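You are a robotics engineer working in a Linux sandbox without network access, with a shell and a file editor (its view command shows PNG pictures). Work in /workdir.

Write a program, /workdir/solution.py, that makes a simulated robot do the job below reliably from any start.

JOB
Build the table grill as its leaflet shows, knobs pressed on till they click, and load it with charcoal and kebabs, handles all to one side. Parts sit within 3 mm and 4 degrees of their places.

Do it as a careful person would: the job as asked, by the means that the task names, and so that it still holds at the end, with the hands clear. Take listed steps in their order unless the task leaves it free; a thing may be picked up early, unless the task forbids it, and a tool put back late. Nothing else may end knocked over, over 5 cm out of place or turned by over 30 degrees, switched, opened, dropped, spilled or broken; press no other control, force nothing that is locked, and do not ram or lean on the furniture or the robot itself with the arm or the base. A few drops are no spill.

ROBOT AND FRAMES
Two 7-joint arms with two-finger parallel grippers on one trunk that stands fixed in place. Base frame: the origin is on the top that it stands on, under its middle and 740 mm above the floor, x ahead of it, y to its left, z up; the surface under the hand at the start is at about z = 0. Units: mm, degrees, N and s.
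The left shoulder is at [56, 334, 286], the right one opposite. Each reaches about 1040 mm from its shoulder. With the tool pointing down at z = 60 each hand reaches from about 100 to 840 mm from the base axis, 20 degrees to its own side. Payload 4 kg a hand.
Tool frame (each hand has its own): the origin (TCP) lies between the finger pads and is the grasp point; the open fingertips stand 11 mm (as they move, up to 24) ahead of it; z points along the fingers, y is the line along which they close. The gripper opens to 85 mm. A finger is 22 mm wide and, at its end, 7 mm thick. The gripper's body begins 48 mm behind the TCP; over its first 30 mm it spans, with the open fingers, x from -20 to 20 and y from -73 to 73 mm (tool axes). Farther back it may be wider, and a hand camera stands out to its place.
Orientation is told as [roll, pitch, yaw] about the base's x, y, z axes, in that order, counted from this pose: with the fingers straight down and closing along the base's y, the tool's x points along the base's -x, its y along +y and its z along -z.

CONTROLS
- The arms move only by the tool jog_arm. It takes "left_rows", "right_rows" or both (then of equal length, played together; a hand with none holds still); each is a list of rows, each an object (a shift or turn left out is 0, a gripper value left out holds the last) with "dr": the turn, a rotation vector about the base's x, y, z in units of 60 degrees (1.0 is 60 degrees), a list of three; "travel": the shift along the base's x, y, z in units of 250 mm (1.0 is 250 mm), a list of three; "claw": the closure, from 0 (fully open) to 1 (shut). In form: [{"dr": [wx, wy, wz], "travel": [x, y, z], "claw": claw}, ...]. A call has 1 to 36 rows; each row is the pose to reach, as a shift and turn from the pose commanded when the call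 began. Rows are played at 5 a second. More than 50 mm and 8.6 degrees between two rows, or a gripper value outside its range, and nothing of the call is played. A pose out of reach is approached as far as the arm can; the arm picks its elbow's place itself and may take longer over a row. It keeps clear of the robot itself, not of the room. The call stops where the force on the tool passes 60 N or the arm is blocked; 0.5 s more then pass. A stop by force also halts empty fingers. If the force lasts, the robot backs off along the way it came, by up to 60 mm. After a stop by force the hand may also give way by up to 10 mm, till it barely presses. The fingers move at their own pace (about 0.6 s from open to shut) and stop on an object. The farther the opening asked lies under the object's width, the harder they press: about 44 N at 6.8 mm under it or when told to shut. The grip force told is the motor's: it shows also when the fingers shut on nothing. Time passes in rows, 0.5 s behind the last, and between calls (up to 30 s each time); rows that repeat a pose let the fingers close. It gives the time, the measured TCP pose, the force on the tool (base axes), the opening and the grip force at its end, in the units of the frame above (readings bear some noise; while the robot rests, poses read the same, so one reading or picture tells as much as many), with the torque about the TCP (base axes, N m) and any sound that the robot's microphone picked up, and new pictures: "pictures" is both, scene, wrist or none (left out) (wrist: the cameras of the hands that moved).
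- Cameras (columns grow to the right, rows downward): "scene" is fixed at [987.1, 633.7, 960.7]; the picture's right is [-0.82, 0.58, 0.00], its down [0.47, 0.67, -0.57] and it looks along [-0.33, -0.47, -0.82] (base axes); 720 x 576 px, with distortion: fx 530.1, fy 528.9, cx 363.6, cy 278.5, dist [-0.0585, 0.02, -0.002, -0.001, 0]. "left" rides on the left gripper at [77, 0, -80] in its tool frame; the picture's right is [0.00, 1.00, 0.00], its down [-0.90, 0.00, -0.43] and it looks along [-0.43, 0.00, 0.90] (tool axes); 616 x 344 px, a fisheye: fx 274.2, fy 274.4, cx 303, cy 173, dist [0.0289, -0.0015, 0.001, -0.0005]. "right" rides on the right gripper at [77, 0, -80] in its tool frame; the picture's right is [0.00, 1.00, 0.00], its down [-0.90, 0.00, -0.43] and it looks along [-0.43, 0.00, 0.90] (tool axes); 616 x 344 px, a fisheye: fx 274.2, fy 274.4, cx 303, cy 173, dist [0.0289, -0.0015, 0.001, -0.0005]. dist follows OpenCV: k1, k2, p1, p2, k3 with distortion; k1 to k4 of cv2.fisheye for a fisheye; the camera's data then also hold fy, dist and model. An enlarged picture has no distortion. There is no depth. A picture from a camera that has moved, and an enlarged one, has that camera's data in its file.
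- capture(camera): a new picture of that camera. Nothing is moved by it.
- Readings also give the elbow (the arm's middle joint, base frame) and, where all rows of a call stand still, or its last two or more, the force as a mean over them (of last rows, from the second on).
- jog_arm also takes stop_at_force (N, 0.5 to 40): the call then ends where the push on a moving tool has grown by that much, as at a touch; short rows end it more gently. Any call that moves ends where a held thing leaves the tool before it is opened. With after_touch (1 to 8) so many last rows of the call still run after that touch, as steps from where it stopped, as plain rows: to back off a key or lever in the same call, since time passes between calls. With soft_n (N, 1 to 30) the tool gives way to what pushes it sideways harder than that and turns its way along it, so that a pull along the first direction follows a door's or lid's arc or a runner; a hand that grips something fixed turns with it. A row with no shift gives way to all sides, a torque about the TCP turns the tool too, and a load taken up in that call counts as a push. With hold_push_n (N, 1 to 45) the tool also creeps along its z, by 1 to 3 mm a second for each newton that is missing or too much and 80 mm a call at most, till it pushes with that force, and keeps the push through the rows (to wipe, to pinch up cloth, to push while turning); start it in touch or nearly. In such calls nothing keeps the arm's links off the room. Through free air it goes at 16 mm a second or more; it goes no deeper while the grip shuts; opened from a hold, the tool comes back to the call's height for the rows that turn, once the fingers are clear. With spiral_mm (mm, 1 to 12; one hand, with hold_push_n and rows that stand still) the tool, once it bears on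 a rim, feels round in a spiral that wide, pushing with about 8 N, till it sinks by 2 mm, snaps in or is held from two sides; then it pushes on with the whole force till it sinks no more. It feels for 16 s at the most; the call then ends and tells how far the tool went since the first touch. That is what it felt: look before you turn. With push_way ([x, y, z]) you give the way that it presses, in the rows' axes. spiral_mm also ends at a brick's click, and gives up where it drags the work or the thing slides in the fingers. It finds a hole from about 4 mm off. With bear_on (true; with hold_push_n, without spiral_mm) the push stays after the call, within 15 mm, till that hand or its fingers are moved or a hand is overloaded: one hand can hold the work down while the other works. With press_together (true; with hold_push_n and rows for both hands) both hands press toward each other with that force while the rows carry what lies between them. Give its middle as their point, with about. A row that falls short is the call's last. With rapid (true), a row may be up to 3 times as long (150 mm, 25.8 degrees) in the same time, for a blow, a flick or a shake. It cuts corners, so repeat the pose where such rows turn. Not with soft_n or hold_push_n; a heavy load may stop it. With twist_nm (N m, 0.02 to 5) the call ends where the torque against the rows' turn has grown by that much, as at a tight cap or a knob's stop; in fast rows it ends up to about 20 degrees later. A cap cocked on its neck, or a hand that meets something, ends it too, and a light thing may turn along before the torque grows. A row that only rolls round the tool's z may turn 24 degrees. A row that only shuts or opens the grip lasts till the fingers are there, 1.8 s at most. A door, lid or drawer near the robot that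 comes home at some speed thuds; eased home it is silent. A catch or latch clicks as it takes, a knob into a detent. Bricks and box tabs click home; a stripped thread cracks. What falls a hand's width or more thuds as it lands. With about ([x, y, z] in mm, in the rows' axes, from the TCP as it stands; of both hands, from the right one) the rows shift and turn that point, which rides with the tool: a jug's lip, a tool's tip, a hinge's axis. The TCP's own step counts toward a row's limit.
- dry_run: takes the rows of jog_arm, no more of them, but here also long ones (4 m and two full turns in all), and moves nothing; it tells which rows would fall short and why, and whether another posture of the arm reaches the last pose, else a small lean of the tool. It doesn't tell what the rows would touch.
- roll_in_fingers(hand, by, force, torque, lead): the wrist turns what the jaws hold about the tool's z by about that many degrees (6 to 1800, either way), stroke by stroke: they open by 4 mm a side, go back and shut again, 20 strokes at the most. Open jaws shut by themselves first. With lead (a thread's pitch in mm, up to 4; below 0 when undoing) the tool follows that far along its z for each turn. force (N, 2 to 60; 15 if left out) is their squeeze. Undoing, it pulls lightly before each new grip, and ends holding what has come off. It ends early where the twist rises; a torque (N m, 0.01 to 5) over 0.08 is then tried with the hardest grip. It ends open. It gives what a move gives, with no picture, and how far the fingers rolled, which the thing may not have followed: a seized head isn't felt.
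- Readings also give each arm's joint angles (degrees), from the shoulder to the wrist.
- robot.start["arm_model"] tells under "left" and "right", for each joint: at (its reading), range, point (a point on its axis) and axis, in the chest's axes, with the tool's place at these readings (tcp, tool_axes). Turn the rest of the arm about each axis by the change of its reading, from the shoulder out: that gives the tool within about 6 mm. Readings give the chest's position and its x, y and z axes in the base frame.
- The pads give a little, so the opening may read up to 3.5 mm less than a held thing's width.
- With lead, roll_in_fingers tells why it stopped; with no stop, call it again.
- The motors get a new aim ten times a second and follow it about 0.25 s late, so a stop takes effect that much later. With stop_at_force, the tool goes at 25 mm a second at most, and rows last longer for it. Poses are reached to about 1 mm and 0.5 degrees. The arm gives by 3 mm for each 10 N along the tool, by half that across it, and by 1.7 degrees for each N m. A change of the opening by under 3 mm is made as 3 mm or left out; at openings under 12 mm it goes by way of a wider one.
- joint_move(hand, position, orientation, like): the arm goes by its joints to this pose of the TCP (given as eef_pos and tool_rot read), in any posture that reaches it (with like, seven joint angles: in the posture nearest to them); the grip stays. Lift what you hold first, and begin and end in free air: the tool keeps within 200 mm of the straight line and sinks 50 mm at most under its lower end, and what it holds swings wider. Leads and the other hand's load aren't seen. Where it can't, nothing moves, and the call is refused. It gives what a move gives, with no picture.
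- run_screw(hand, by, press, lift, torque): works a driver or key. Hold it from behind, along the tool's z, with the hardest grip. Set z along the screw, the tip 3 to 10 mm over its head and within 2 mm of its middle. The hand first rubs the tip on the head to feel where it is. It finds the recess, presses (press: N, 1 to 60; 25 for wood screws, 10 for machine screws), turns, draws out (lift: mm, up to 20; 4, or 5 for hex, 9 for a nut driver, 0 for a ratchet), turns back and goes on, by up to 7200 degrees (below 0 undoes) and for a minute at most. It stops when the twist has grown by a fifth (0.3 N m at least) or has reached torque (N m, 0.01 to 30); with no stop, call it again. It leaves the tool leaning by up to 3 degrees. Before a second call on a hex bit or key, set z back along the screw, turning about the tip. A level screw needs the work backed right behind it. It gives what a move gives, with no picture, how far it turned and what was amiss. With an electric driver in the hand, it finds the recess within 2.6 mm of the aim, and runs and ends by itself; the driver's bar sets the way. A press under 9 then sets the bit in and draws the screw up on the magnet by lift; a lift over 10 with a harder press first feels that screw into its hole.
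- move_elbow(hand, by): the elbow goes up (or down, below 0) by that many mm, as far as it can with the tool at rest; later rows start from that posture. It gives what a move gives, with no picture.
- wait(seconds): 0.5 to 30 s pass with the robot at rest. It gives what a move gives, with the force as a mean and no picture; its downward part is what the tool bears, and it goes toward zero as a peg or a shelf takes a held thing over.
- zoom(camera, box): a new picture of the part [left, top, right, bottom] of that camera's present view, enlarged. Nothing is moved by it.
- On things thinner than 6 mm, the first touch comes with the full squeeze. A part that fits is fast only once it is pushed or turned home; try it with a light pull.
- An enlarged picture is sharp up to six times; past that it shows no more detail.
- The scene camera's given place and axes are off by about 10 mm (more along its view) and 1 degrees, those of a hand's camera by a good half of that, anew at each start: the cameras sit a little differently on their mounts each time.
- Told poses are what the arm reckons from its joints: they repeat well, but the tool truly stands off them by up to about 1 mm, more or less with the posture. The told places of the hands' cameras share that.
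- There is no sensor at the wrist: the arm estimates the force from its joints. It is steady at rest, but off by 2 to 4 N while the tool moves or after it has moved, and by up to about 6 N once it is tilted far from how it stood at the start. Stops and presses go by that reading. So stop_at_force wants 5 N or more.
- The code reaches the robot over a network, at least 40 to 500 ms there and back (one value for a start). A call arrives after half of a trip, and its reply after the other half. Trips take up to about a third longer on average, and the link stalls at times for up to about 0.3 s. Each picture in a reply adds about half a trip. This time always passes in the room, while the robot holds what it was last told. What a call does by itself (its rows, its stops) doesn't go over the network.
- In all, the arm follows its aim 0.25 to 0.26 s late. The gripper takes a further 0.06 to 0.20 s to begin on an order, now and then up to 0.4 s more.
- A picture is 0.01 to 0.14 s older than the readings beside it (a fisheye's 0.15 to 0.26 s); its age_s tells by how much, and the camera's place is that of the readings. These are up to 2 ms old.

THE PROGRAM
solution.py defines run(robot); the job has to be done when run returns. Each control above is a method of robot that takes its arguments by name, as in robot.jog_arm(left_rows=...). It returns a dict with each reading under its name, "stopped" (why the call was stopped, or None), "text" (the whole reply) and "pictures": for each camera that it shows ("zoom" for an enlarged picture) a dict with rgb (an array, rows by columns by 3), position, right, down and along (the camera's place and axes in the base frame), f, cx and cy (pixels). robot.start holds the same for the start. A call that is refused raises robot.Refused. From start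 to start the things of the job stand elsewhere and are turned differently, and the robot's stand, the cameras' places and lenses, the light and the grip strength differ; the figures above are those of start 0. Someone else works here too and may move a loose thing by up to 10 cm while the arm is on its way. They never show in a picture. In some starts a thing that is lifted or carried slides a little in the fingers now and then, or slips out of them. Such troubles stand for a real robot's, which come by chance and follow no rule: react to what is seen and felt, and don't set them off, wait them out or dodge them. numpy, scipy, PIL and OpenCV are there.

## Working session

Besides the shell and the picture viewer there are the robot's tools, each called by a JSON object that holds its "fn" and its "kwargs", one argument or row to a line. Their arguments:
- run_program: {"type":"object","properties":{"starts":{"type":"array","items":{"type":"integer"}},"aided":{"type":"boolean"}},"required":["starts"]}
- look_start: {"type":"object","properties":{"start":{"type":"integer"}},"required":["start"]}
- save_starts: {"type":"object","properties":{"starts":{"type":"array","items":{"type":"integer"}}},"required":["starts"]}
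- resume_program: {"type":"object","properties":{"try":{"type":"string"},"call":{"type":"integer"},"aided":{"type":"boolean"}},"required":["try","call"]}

Start 0 reads:
t: 0.0
left_eef_pos: [458.7, 291.6, 289.0]
left_tool_rot: [-0.1, -0.1, 0.0]
left_force: [0.0, 0.0, 0.0]
left_ft_torque: [0.0, 0.0, 0.0]
left_finger_gap: 85.0
left_grasp_force: 0.1
left_joint angles: [-41.2, 29.5, -71.9, 92.4, 28.5, 79.0, 146.0]
left_elbow: [206.0, 470.1, 655.1]
right_eef_pos: [367.2, -81.7, 371.5]
right_tool_rot: [0.0, 0.0, 0.0]
right_force: [0.0, 0.0, 0.0]
right_ft_torque: [0.0, 0.0, 0.0]
right_finger_gap: 85.0
right_grasp_force: 0.0
right_joint angles: [24.3, 12.1, -18.6, 81.7, 3.8, 86.8, 137.3]
right_elbow: [140.9, -300.1, 698.2]
chest position: [0.0, 0.1, 285.7]
chest axes: [[1.0, 0.0, 0.0], [0.0, 1.0, 0.0], [0.0, 0.0, 1.0]]
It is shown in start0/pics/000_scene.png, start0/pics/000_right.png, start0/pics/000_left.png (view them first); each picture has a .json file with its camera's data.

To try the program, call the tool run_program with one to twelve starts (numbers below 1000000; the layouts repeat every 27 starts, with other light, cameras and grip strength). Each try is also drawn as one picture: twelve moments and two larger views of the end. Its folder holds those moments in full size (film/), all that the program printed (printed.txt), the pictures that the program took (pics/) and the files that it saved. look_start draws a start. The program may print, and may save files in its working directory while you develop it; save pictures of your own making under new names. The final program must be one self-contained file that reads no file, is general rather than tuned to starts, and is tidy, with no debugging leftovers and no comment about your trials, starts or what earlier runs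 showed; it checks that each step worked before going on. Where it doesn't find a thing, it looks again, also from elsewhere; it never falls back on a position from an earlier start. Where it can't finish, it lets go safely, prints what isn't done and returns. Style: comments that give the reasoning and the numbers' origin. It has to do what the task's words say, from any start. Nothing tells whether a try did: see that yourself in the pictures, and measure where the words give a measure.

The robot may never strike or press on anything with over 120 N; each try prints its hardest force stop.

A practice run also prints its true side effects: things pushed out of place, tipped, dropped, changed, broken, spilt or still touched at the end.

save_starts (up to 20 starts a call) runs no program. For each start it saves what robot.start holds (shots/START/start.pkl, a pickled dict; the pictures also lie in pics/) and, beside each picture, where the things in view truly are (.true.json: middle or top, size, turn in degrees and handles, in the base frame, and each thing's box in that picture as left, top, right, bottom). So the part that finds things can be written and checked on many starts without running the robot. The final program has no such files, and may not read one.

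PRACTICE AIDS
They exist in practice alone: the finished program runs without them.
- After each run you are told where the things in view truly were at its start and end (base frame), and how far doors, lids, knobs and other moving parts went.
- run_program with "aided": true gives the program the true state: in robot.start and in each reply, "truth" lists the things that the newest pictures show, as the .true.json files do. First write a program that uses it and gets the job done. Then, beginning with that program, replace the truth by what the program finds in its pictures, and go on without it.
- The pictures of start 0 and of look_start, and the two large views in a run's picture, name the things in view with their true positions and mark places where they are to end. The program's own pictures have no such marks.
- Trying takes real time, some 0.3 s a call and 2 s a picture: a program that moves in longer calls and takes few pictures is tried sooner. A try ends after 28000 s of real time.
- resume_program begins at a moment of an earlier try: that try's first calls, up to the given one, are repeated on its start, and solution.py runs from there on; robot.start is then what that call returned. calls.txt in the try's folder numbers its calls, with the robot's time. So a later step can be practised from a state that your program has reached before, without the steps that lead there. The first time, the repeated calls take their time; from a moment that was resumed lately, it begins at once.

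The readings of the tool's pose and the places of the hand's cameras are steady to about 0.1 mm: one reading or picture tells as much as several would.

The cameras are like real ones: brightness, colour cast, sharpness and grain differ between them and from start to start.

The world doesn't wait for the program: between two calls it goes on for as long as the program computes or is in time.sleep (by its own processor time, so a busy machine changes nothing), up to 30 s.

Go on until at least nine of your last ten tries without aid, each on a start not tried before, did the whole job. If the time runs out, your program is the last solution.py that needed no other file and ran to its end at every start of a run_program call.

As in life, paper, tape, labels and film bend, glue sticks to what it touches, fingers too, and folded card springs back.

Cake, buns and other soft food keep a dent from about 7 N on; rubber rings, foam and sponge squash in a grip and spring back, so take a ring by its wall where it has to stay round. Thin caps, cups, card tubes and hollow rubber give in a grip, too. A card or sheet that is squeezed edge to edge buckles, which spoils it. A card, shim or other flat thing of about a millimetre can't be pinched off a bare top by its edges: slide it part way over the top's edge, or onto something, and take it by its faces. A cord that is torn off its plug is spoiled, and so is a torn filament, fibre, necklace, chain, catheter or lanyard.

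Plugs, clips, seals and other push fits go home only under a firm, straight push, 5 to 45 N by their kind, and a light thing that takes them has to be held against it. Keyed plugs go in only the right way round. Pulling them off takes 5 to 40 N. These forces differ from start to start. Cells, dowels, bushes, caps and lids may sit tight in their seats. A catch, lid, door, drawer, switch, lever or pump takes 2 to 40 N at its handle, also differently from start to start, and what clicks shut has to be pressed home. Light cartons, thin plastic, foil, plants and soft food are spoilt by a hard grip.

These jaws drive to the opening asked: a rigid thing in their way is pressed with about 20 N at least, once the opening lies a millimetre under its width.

```bash
cd /workdir; ls -laR . | head -50; nproc; free -g; python3 -c "import cv2, numpy, scipy; print(cv2.__version__, numpy.__version__, scipy.__version__)"; pip list 2>/dev/null
```

```text
.:
total 16
drwxr-xr-x  4 agent agent 4096 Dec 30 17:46 .
drwxr-xr-x 22 root  root  4096 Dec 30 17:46 ..
drwxr-xr-x  2 agent agent 4096 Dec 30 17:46 pics
drwxr-xr-x  3 agent agent 4096 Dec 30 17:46 start0

./pics:
total 8
drwxr-xr-x 2 agent agent 4096 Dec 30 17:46 .
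drwxr-xr-x 4 agent agent 4096 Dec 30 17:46 ..

./start0:
total 12
drwxr-xr-x 3 agent agent 4096 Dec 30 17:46 .
drwxr-xr-x 4 agent agent 4096 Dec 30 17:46 ..
drwxr-xr-x 2 agent agent 4096 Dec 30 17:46 pics

./start0/pics:
total 1208
drwxr-xr-x 2 agent agent   4096 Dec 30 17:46 .
drwxr-xr-x 3 agent agent   4096 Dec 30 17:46 ..
-rw-r--r-- 1 agent agent    270 Jan  1  1970 000_left.json
-rw-r--r-- 1 agent agent 281731 Jan  1  1970 000_left.png
-rw-r--r-- 1 agent agent    268 Jan  1  1970 000_right.json
-rw-r--r-- 1 agent agent 347933 Jan  1  1970 000_right.png
-rw-r--r-- 1 agent agent    270 Jan  1  1970 000_scene.json
-rw-r--r-- 1 agent agent 583410 Jan  1  1970 000_scene.png
2
               total        used        free      shared  buff/cache   available
Mem:               3           0           3           0           0           3
Swap:              0           0           0
4.12.0 2.3.5 1.16.1
```

View /workdir/start0/pics/000_scene.png

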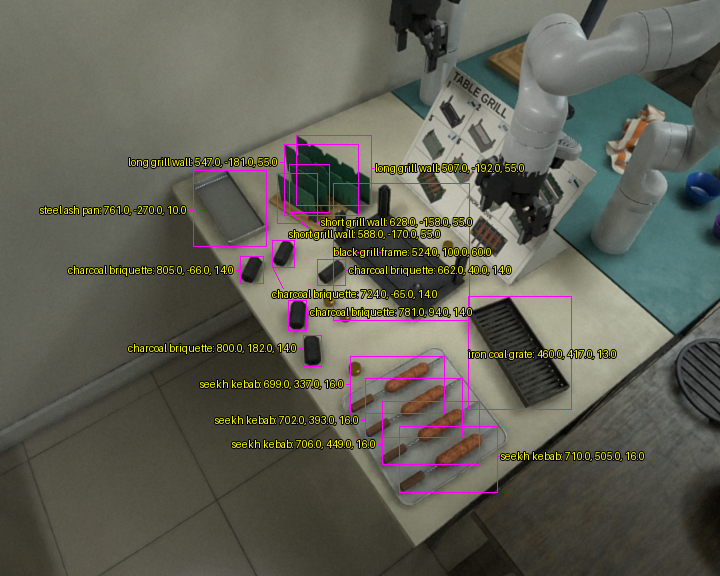

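View /workdir/start0/pics/000_right.png

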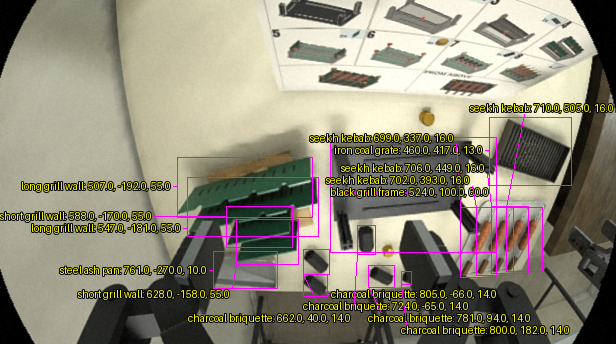

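View /workdir/start0/pics/000_left.png

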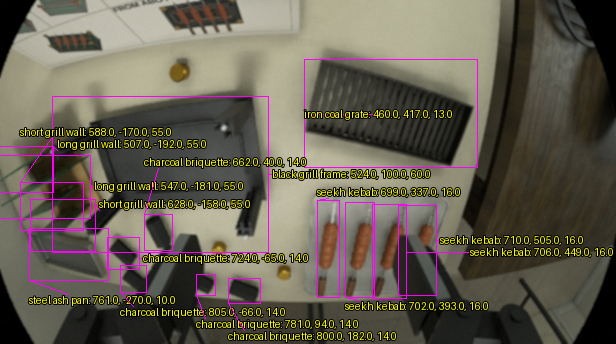

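{"fn": "save_starts", "kwargs": {
  "starts": [0,1,2,3,4,5,6,7,8,9,10,11,12,13,14,15,16,17,18,19]
}}

```text
shots/0: start.pkl, pics/000_scene.true.json, pics/000_right.true.json, pics/000_left.true.json
shots/1: start.pkl, pics/000_scene.true.json, pics/000_right.true.json, pics/000_left.true.json
shots/2: start.pkl, pics/000_scene.true.json, pics/000_right.true.json, pics/000_left.true.json
shots/3: start.pkl, pics/000_scene.true.json, pics/000_right.true.json, pics/000_left.true.json
shots/4: start.pkl, pics/000_scene.true.json, pics/000_right.true.json, pics/000_left.true.json
shots/5: start.pkl, pics/000_scene.true.json, pics/000_right.true.json, pics/000_left.true.json
shots/6: start.pkl, pics/000_scene.true.json, pics/000_right.true.json, pics/000_left.true.json
shots/7: start.pkl, pics/000_scene.true.json, pics/000_right.true.json, pics/000_left.true.json
shots/8: start.pkl, pics/000_scene.true.json, pics/000_right.true.json, pics/000_left.true.json
shots/9: start.pkl, pics/000_scene.true.json, pics/000_right.true.json, pics/000_left.true.json
shots/10: start.pkl, pics/000_scene.true.json, pics/000_right.true.json, pics/000_left.true.json
shots/11: start.pkl, pics/000_scene.true.json, pics/000_right.true.json, pics/000_left.true.json
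shots/12: start.pkl, pics/000_scene.true.json, pics/000_right.true.json, pics/000_left.true.json
shots/13: start.pkl, pics/000_scene.true.json, pics/000_right.true.json, pics/000_left.true.json
shots/14: start.pkl, pics/000_scene.true.json, pics/000_right.true.json, pics/000_left.true.json
shots/15: start.pkl, pics/000_scene.true.json, pics/000_right.true.json, pics/000_left.true.json
shots/16: start.pkl, pics/000_scene.true.json, pics/000_right.true.json, pics/000_left.true.json
shots/17: start.pkl, pics/000_scene.true.json, pics/000_right.true.json, pics/000_left.true.json
shots/18: start.pkl, pics/000_scene.true.json, pics/000_right.true.json, pics/000_left.true.json
shots/19: start.pkl, pics/000_scene.true.json, pics/000_right.true.json, pics/000_left.true.json
```

```bash
cd /workdir; cat start0/pics/*.json; echo; ls -R shots | head -30; python3 --version; which gcc g++ cc; python3 -c "import matplotlib" ; python3 -c "import torch"; python3 -c "import sklearn"
```

```text
{"position": [381.0, 291.3, 369.1], "right": [0.0007, 1.0, -0.0012], "down": [0.9023, -0.0002, 0.4311], "along": [0.4311, -0.0014, -0.9023], "f": 274.2, "cx": 303.0, "cy": 173.0, "fy": 274.4, "dist": [0.0289, -0.0015, 0.001, -0.0005], "model": "fisheye", "age_s": 0.261}{"position": [291.2, -82.1, 451.1], "right": [-0.0003, 1.0, -0.0006], "down": [0.903, 0.0005, 0.4298], "along": [0.4298, -0.0004, -0.903], "f": 274.2, "cx": 303.0, "cy": 173.0, "fy": 274.4, "dist": [0.0289, -0.0015, 0.001, -0.0005], "model": "fisheye", "age_s": 0.214}{"position": [987.1, 633.7, 960.7], "right": [-0.8164, 0.5774, 0.0], "down": [0.4734, 0.6693, -0.5727], "along": [-0.3307, -0.4676, -0.8198], "f": 530.1, "cx": 363.6, "cy": 278.5, "fy": 528.9, "dist": [-0.0585, 0.02, -0.002, -0.001, 0], "model": "radial", "age_s": 0.09}
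shots:
0
1
10
11
12
13
14
15
16
17
18
19
2
3
4
5
6
7
8
9

shots/0:
pics
start.pkl

shots/0/pics:
000_left.json
000_left.png
000_left.true.json
Python 3.13.15which: no gcc in (/usr/local/sbin:/usr/local/bin:/usr/sbin:/usr/bin:/sbin:/bin)
which: no g++ in (/usr/local/sbin:/usr/local/bin:/usr/sbin:/usr/bin:/sbin:/bin)
which: no cc in (/usr/local/sbin:/usr/local/bin:/usr/sbin:/usr/bin:/sbin:/bin)
Traceback (most recent call last):
  File "<string>", line 1, in <module>
    import matplotlib
ModuleNotFoundError: No module named 'matplotlib'
Traceback (most recent call last):
  File "<string>", line 1, in <module>
    import torch
ModuleNotFoundError: No module named 'torch'
Traceback (most recent call last):
  File "<string>", line 1, in <module>
    import sklearn
ModuleNotFoundError: No module named 'sklearn'
```

```bash
cd /workdir; cat shots/0/pics/000_scene.true.json; echo; python3 -c "
import pickle
d=pickle.load(open('shots/0/start.pkl','rb'))
for k,v in d.items():
    if k=='pictures':
        for c,p in v.items(): print(c,{a:(b if a!='rgb' else b.shape) for a,b in p.items()})
    else: print(k,':',v)
"
```

```text
{"time_s": 0.0, "things": [{"name": "black grill frame", "centre": [524.0, 100.0, 60.0], "size": [274.0, 154.0, 120.0], "yaw": 94.0, "tilt": 0, "foot_top_z": [0.0, 120.0], "box": [333, 183, 469, 320]}, {"name": "steel ash pan", "centre": [761.0, -270.0, 10.0], "size": [224.0, 96.0, 20.0], "yaw": 88.0, "tilt": 0, "foot_top_z": [0.0, 20.0], "box": [193, 170, 266, 246]}, {"name": "iron coal grate", "centre": [460.0, 417.0, 13.0], "size": [224.0, 96.0, 26.0], "yaw": 78.0, "tilt": 0, "foot_top_z": [0.0, 26.0], "box": [468, 296, 571, 409]}, {"name": "long grill wall", "centre": [547.0, -181.0, 55.0], "size": [235.0, 3.0, 90.0], "yaw": 106.0, "tilt": 0, "foot_top_z":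 [10.0, 100.0], "box": [284, 144, 358, 215]}, {"name": "short grill wall", "centre": [628.0, -158.0, 55.0], "size": [116.0, 3.0, 90.0], "yaw": 106.0, "tilt": 0, "foot_top_z": [10.0, 100.0], "box": [277, 173, 317, 223]}, {"name": "long grill wall", "centre": [507.0, -192.0, 55.0], "size": [235.0, 3.0, 90.0], "yaw": 106.0, "tilt": 0, "foot_top_z": [10.0, 100.0], "box": [296, 135, 371, 205]}, {"name": "short grill wall", "centre": [588.0, -170.0, 55.0], "size": [116.0, 3.0, 90.0], "yaw": 106.0, "tilt": 0, "foot_top_z": [10.0, 100.0], "box": [289, 164, 329, 212]}, {"name": "charcoal briquette", "centre": [805.0, -66.0, 14.0], "size": [33.0, 54.0, 29.0], "yaw": -49.0, "tilt": 0, "foot_top_z": [0.0, 29.0], "box": [240, 256, 263, 283]}, {"name": "charcoal briquette", "centre": [724.0, -65.0, 14.0], "size": [33.0, 54.0, 29.0], "yaw": -52.0, "tilt": 0, "foot_top_z": [0.0, 29.0], "box": [272, 240, 294, 267]}, {"name": "charcoal briquette", "centre": [781.0, 94.0, 14.0], "size": [33.0, 54.0, 29.0], "yaw": -36.0, "tilt": 0, "foot_top_z": [0.0, 29.0], "box": [288, 300, 306, 330]}, {"name": "charcoal briquette", "centre": [662.0, 40.0, 14.0], "size": [33.0, 54.0, 29.0], "yaw": -80.0, "tilt": 0, "foot_top_z": [0.0, 29.0], "box": [317, 259, 345, 285]}, {"name": "charcoal briquette", "centre": [800.0, 182.0, 14.0], "size": [33.0, 54.0, 29.0], "yaw": -27.0, "tilt": 0, "foot_top_z": [0.0, 29.0], "box": [303, 335, 321, 366]}, {"name": "seekh kebab", "centre": [699.0, 337.0, 16.0], "size": [24.0, 214.0, 24.0], "yaw": 86.0, "tilt": 0, "foot_top_z": [4.0, 28.0], "box": [350, 356, 444, 413]}, {"name": "seekh kebab", "centre": [702.0, 393.0, 16.0], "size": [24.0, 214.0, 24.0], "yaw": 86.0, "tilt": 0, "foot_top_z": [4.0, 28.0], "box": [365, 378, 462, 437]}, {"name": "seekh kebab", "centre": [706.0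, 449.0, 16.0], "size": [24.0, 214.0, 24.0], "yaw": 86.0, "tilt": 0, "foot_top_z": [4.0, 28.0], "box": [382, 401, 479, 464]}, {"name": "seekh kebab", "centre": [710.0, 505.0, 16.0], "size": [24.0, 214.0, 24.0], "yaw": 86.0, "tilt": 0, "foot_top_z": [4.0, 28.0], "box": [399, 426, 497, 492]}]}
stopped : None
text : t: 0.0
left_eef_pos: [458.7, 291.6, 289.0]
left_tool_rot: [-0.1, -0.1, 0.0]
left_force: [0.0, 0.0, 0.0]
left_ft_torque: [0.0, 0.0, 0.0]
left_finger_gap: 85.0
left_grasp_force: 0.1
left_joint angles: [-41.2, 29.5, -71.9, 92.4, 28.5, 79.0, 146.0]
left_elbow: [206.0, 470.1, 655.1]
right_eef_pos: [367.2, -81.7, 371.5]
right_tool_rot: [0.0, 0.0, 0.0]
right_force: [0.0, 0.0, 0.0]
right_ft_torque: [0.0, 0.0, 0.0]
right_finger_gap: 85.0
right_grasp_force: 0.0
right_joint angles: [24.3, 12.1, -18.6, 81.7, 3.8, 86.8, 137.3]
right_elbow: [140.9, -300.1, 698.2]
chest position: [0.0, 0.1, 285.7]
chest axes: [[1.0, 0.0, 0.0], [0.0, 1.0, 0.0], [0.0, 0.0, 1.0]]
t : 0.0
left_eef_pos : [458.7, 291.6, 289.0]
left_tool_rot : [-0.1, -0.1, 0.0]
left_force : [0.0, 0.0, 0.0]
left_ft_torque : [0.0, 0.0, 0.0]
left_finger_gap : 85.0
left_grasp_force : 0.1
left_joint angles : [-41.2, 29.5, -71.9, 92.4, 28.5, 79.0, 146.0]
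left_elbow : [206.0, 470.1, 655.1]
right_eef_pos : [367.2, -81.7, 371.5]
right_tool_rot : [0.0, 0.0, 0.0]
right_force : [0.0, 0.0, 0.0]
right_ft_torque : [0.0, 0.0, 0.0]
right_finger_gap : 85.0
right_grasp_force : 0.0
right_joint angles : [24.3, 12.1, -18.6, 81.7, 3.8, 86.8, 137.3]
right_elbow : [140.9, -300.1, 698.2]
chest position : [0.0, 0.1, 285.7]
chest axes : [[1.0, 0.0, 0.0], [0.0, 1.0, 0.0], [0.0, 0.0, 1.0]]
scene {'position': array([987.1, 633.7, 960.7]), 'right': array([-0.8164,  0.5774,  0.    ]), 'down': array([ 0.4734,  0.6693, -0.5727]), 'along': array([-0.3307, -0.4676, -0.8198]), 'f': 530.1, 'cx': 363.6, 'cy': 278.5, 'fy': 528.9, 'dist': array([-0.0585,  0.02  , -0.002 , -0.001 ,  0.    ]), 'model': 'radial', 'age_s': 0.09, 'rgb': (576, 720, 3)}
right {'position': array([291.2, -82.1, 451.1]), 'right': array([-3.e-04,  1.e+00, -6.e-04]), 'down': array([9.030e-01, 5.000e-04, 4.298e-01]), 'along': array([ 4.298e-01, -4.000e-04, -9.030e-01]), 'f': 274.2, 'cx': 303.0, 'cy': 173.0, 'fy': 274.4, 'dist': array([ 0.0289, -0.0015,  0.001 , -0.0005]), 'model': 'fisheye', 'age_s': 0.214, 'rgb': (344, 616, 3)}
left {'position': array([381. , 291.3, 369.1]), 'right': array([ 7.0e-04,  1.0e+00, -1.2e-03]), 'down': array([ 9.023e-01, -2.000e-04,  4.311e-01]), 'along': array([ 0.4311, -0.0014, -0.9023]), 'f': 274.2, 'cx': 303.0, 'cy': 173.0, 'fy': 274.4, 'dist': array([ 0.0289, -0.0015,  0.001 , -0.0005]), 'model': 'fisheye', 'age_s': 0.261, 'rgb': (344, 616, 3)}
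arm_model : {'left': {'at': [-41.16, 29.49, -71.87, 92.39, 28.46, 78.98, 145.97], 'range': [[-175.0, 175.0], [-126.0, 126.0], [-175.0, 175.0], [2.0, 145.0], [-175.0, 175.0], [-117.0, 117.0], [-175.0, 175.0]], 'point': [[60.0, 330.0, -128.3], [56.5, 334.0, 0.0], [130.2, 407.0, 183.2], [205.5, 470.2, 369.3], [372.4, 350.6, 332.8], [458.4, 292.1, 312.8], [458.6, 291.8, 145.3]], 'axis': [[0.0, 0.0, -1.0], [-0.6582, 0.7528, 0.0], [0.3706, 0.324, 0.8705], [0.418, 0.7788, -0.4678], [0.8133, -0.5502, -0.1893], [0.5604, 0.8282, 0.0002], [0.0017, -0.0009, -1.0]], 'slides': [False, False, False, False, False, False, False], 'tcp': [458.8, 291.7, 3.3], 'tool_axes': [[-1.0, 0.0008, -0.0017], [0.0008, 1.0, -0.0009], [0.0017, -0.0009, -1.0]]}, 'right': {'at': [24.27, 12.1, -18.61, 81.66, 3.84, 86.85, 137.31], 'range': [[-175.0, 175.0], [-126.0, 126.0], [-175.0, 175.0], [2.0, 145.0], [-175.0, 175.0], [-117.0, 117.0], [-175.0, 175.0]], 'point': [[60.0, -330.0, -128.3], [62.2, -334.9, 0.0], [105.0, -322.6, 205.7], [141.0, -299.8, 411.9], [289.6, -153.9, 400.9], [367.2, -82.1, 395.1], [367.1, -81.9, 227.6]], 'axis': [[0.0, 0.0, 1.0], [-0.411, 0.9116, 0.0], [-0.1911, -0.0862, -0.9778], [-0.6739, 0.7358, 0.0669], [-0.7338, -0.6771, 0.0548], [-0.6781, 0.7349, 0.0001], [-0.0001, -0.0002, 1.0]], 'slides': [False, False, False, False, False, False, False], 'tcp': [367.1, -81.9, 85.6], 'tool_axes': [[-1.0, -0.0001, -0.0001], [-0.0001, 1.0, 0.0002], [0.0001, 0.0002, -1.0]]}}
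```

View /workdir/shots/0/pics/000_scene.png

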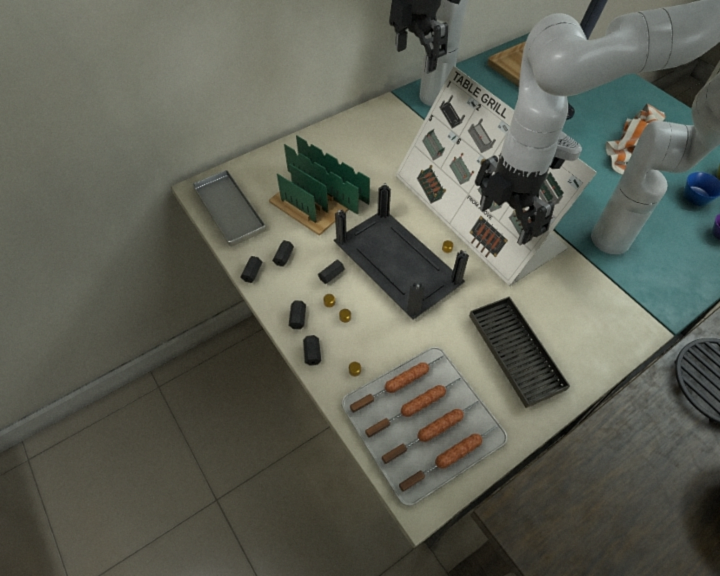

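{"fn": "save_starts", "kwargs": {
  "starts": [20,21,22,23,24,25,26,27,28,29,30,31,32,33,34,35,36,37,38,39]
}}

```text
shots/20: start.pkl, pics/000_scene.true.json, pics/000_right.true.json, pics/000_left.true.json
shots/21: start.pkl, pics/000_scene.true.json, pics/000_right.true.json, pics/000_left.true.json
shots/22: start.pkl, pics/000_scene.true.json, pics/000_right.true.json, pics/000_left.true.json
shots/23: start.pkl, pics/000_scene.true.json, pics/000_right.true.json, pics/000_left.true.json
shots/24: start.pkl, pics/000_scene.true.json, pics/000_right.true.json, pics/000_left.true.json
shots/25: start.pkl, pics/000_scene.true.json, pics/000_right.true.json, pics/000_left.true.json
shots/26: start.pkl, pics/000_scene.true.json, pics/000_right.true.json, pics/000_left.true.json
shots/27: start.pkl, pics/000_scene.true.json, pics/000_right.true.json, pics/000_left.true.json
shots/28: start.pkl, pics/000_scene.true.json, pics/000_right.true.json, pics/000_left.true.json
shots/29: start.pkl, pics/000_scene.true.json, pics/000_right.true.json, pics/000_left.true.json
shots/30: start.pkl, pics/000_scene.true.json, pics/000_right.true.json, pics/000_left.true.json
shots/31: start.pkl, pics/000_scene.true.json, pics/000_right.true.json, pics/000_left.true.json
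shots/32: start.pkl, pics/000_scene.true.json, pics/000_right.true.json, pics/000_left.true.json
shots/33: start.pkl, pics/000_scene.true.json, pics/000_right.true.json, pics/000_left.true.json
shots/34: start.pkl, pics/000_scene.true.json, pics/000_right.true.json, pics/000_left.true.json
shots/35: start.pkl, pics/000_scene.true.json, pics/000_right.true.json, pics/000_left.true.json
shots/36: start.pkl, pics/000_scene.true.json, pics/000_right.true.json, pics/000_left.true.json
shots/37: start.pkl, pics/000_scene.true.json, pics/000_right.true.json, pics/000_left.true.json
shots/38: start.pkl, pics/000_scene.true.json, pics/000_right.true.json, pics/000_left.true.json
shots/39: start.pkl, pics/000_scene.true.json, pics/000_right.true.json, pics/000_left.true.json
```

```bash
cd /workdir; mkdir -p view; cat > sheet.py <<'E'
import sys, cv2, numpy as np
def sheet(files, cols, out, scale=1.0, labels=None):
    ims=[cv2.imread(f) if isinstance(f,str) else f for f in files]
    ims=[cv2.resize(i,None,fx=scale,fy=scale,interpolation=cv2.INTER_AREA if scale<1 else cv2.INTER_CUBIC) for i in ims]
    h=max(i.shape[0] for i in ims); w=max(i.shape[1] for i in ims)
    rows=(len(ims)+cols-1)//cols
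    S=np.zeros((rows*h,cols*w,3),np.uint8)
    for k,i in enumerate(ims):
        S[k//cols*h:k//cols*h+i.shape[0],k%cols*w:k%cols*w+i.shape[1]]=i
        if labels: cv2.putText(S,str(labels[k]),(k%cols*w+4,k//cols*h+18),0,0.6,(0,255,255),2)
    cv2.imwrite(out,S)
E
python3 -c "
from sheet import *
sheet([f'shots/{i}/pics/000_scene.png' for i in range(1,10)],3,'view/s1.png',0.9,list(range(1,10)))
sheet([f'shots/{i}/pics/000_scene.png' for i in range(10,19)],3,'view/s2.png',0.9,list(range(10,19)))
"
```

```text
(no output)
```

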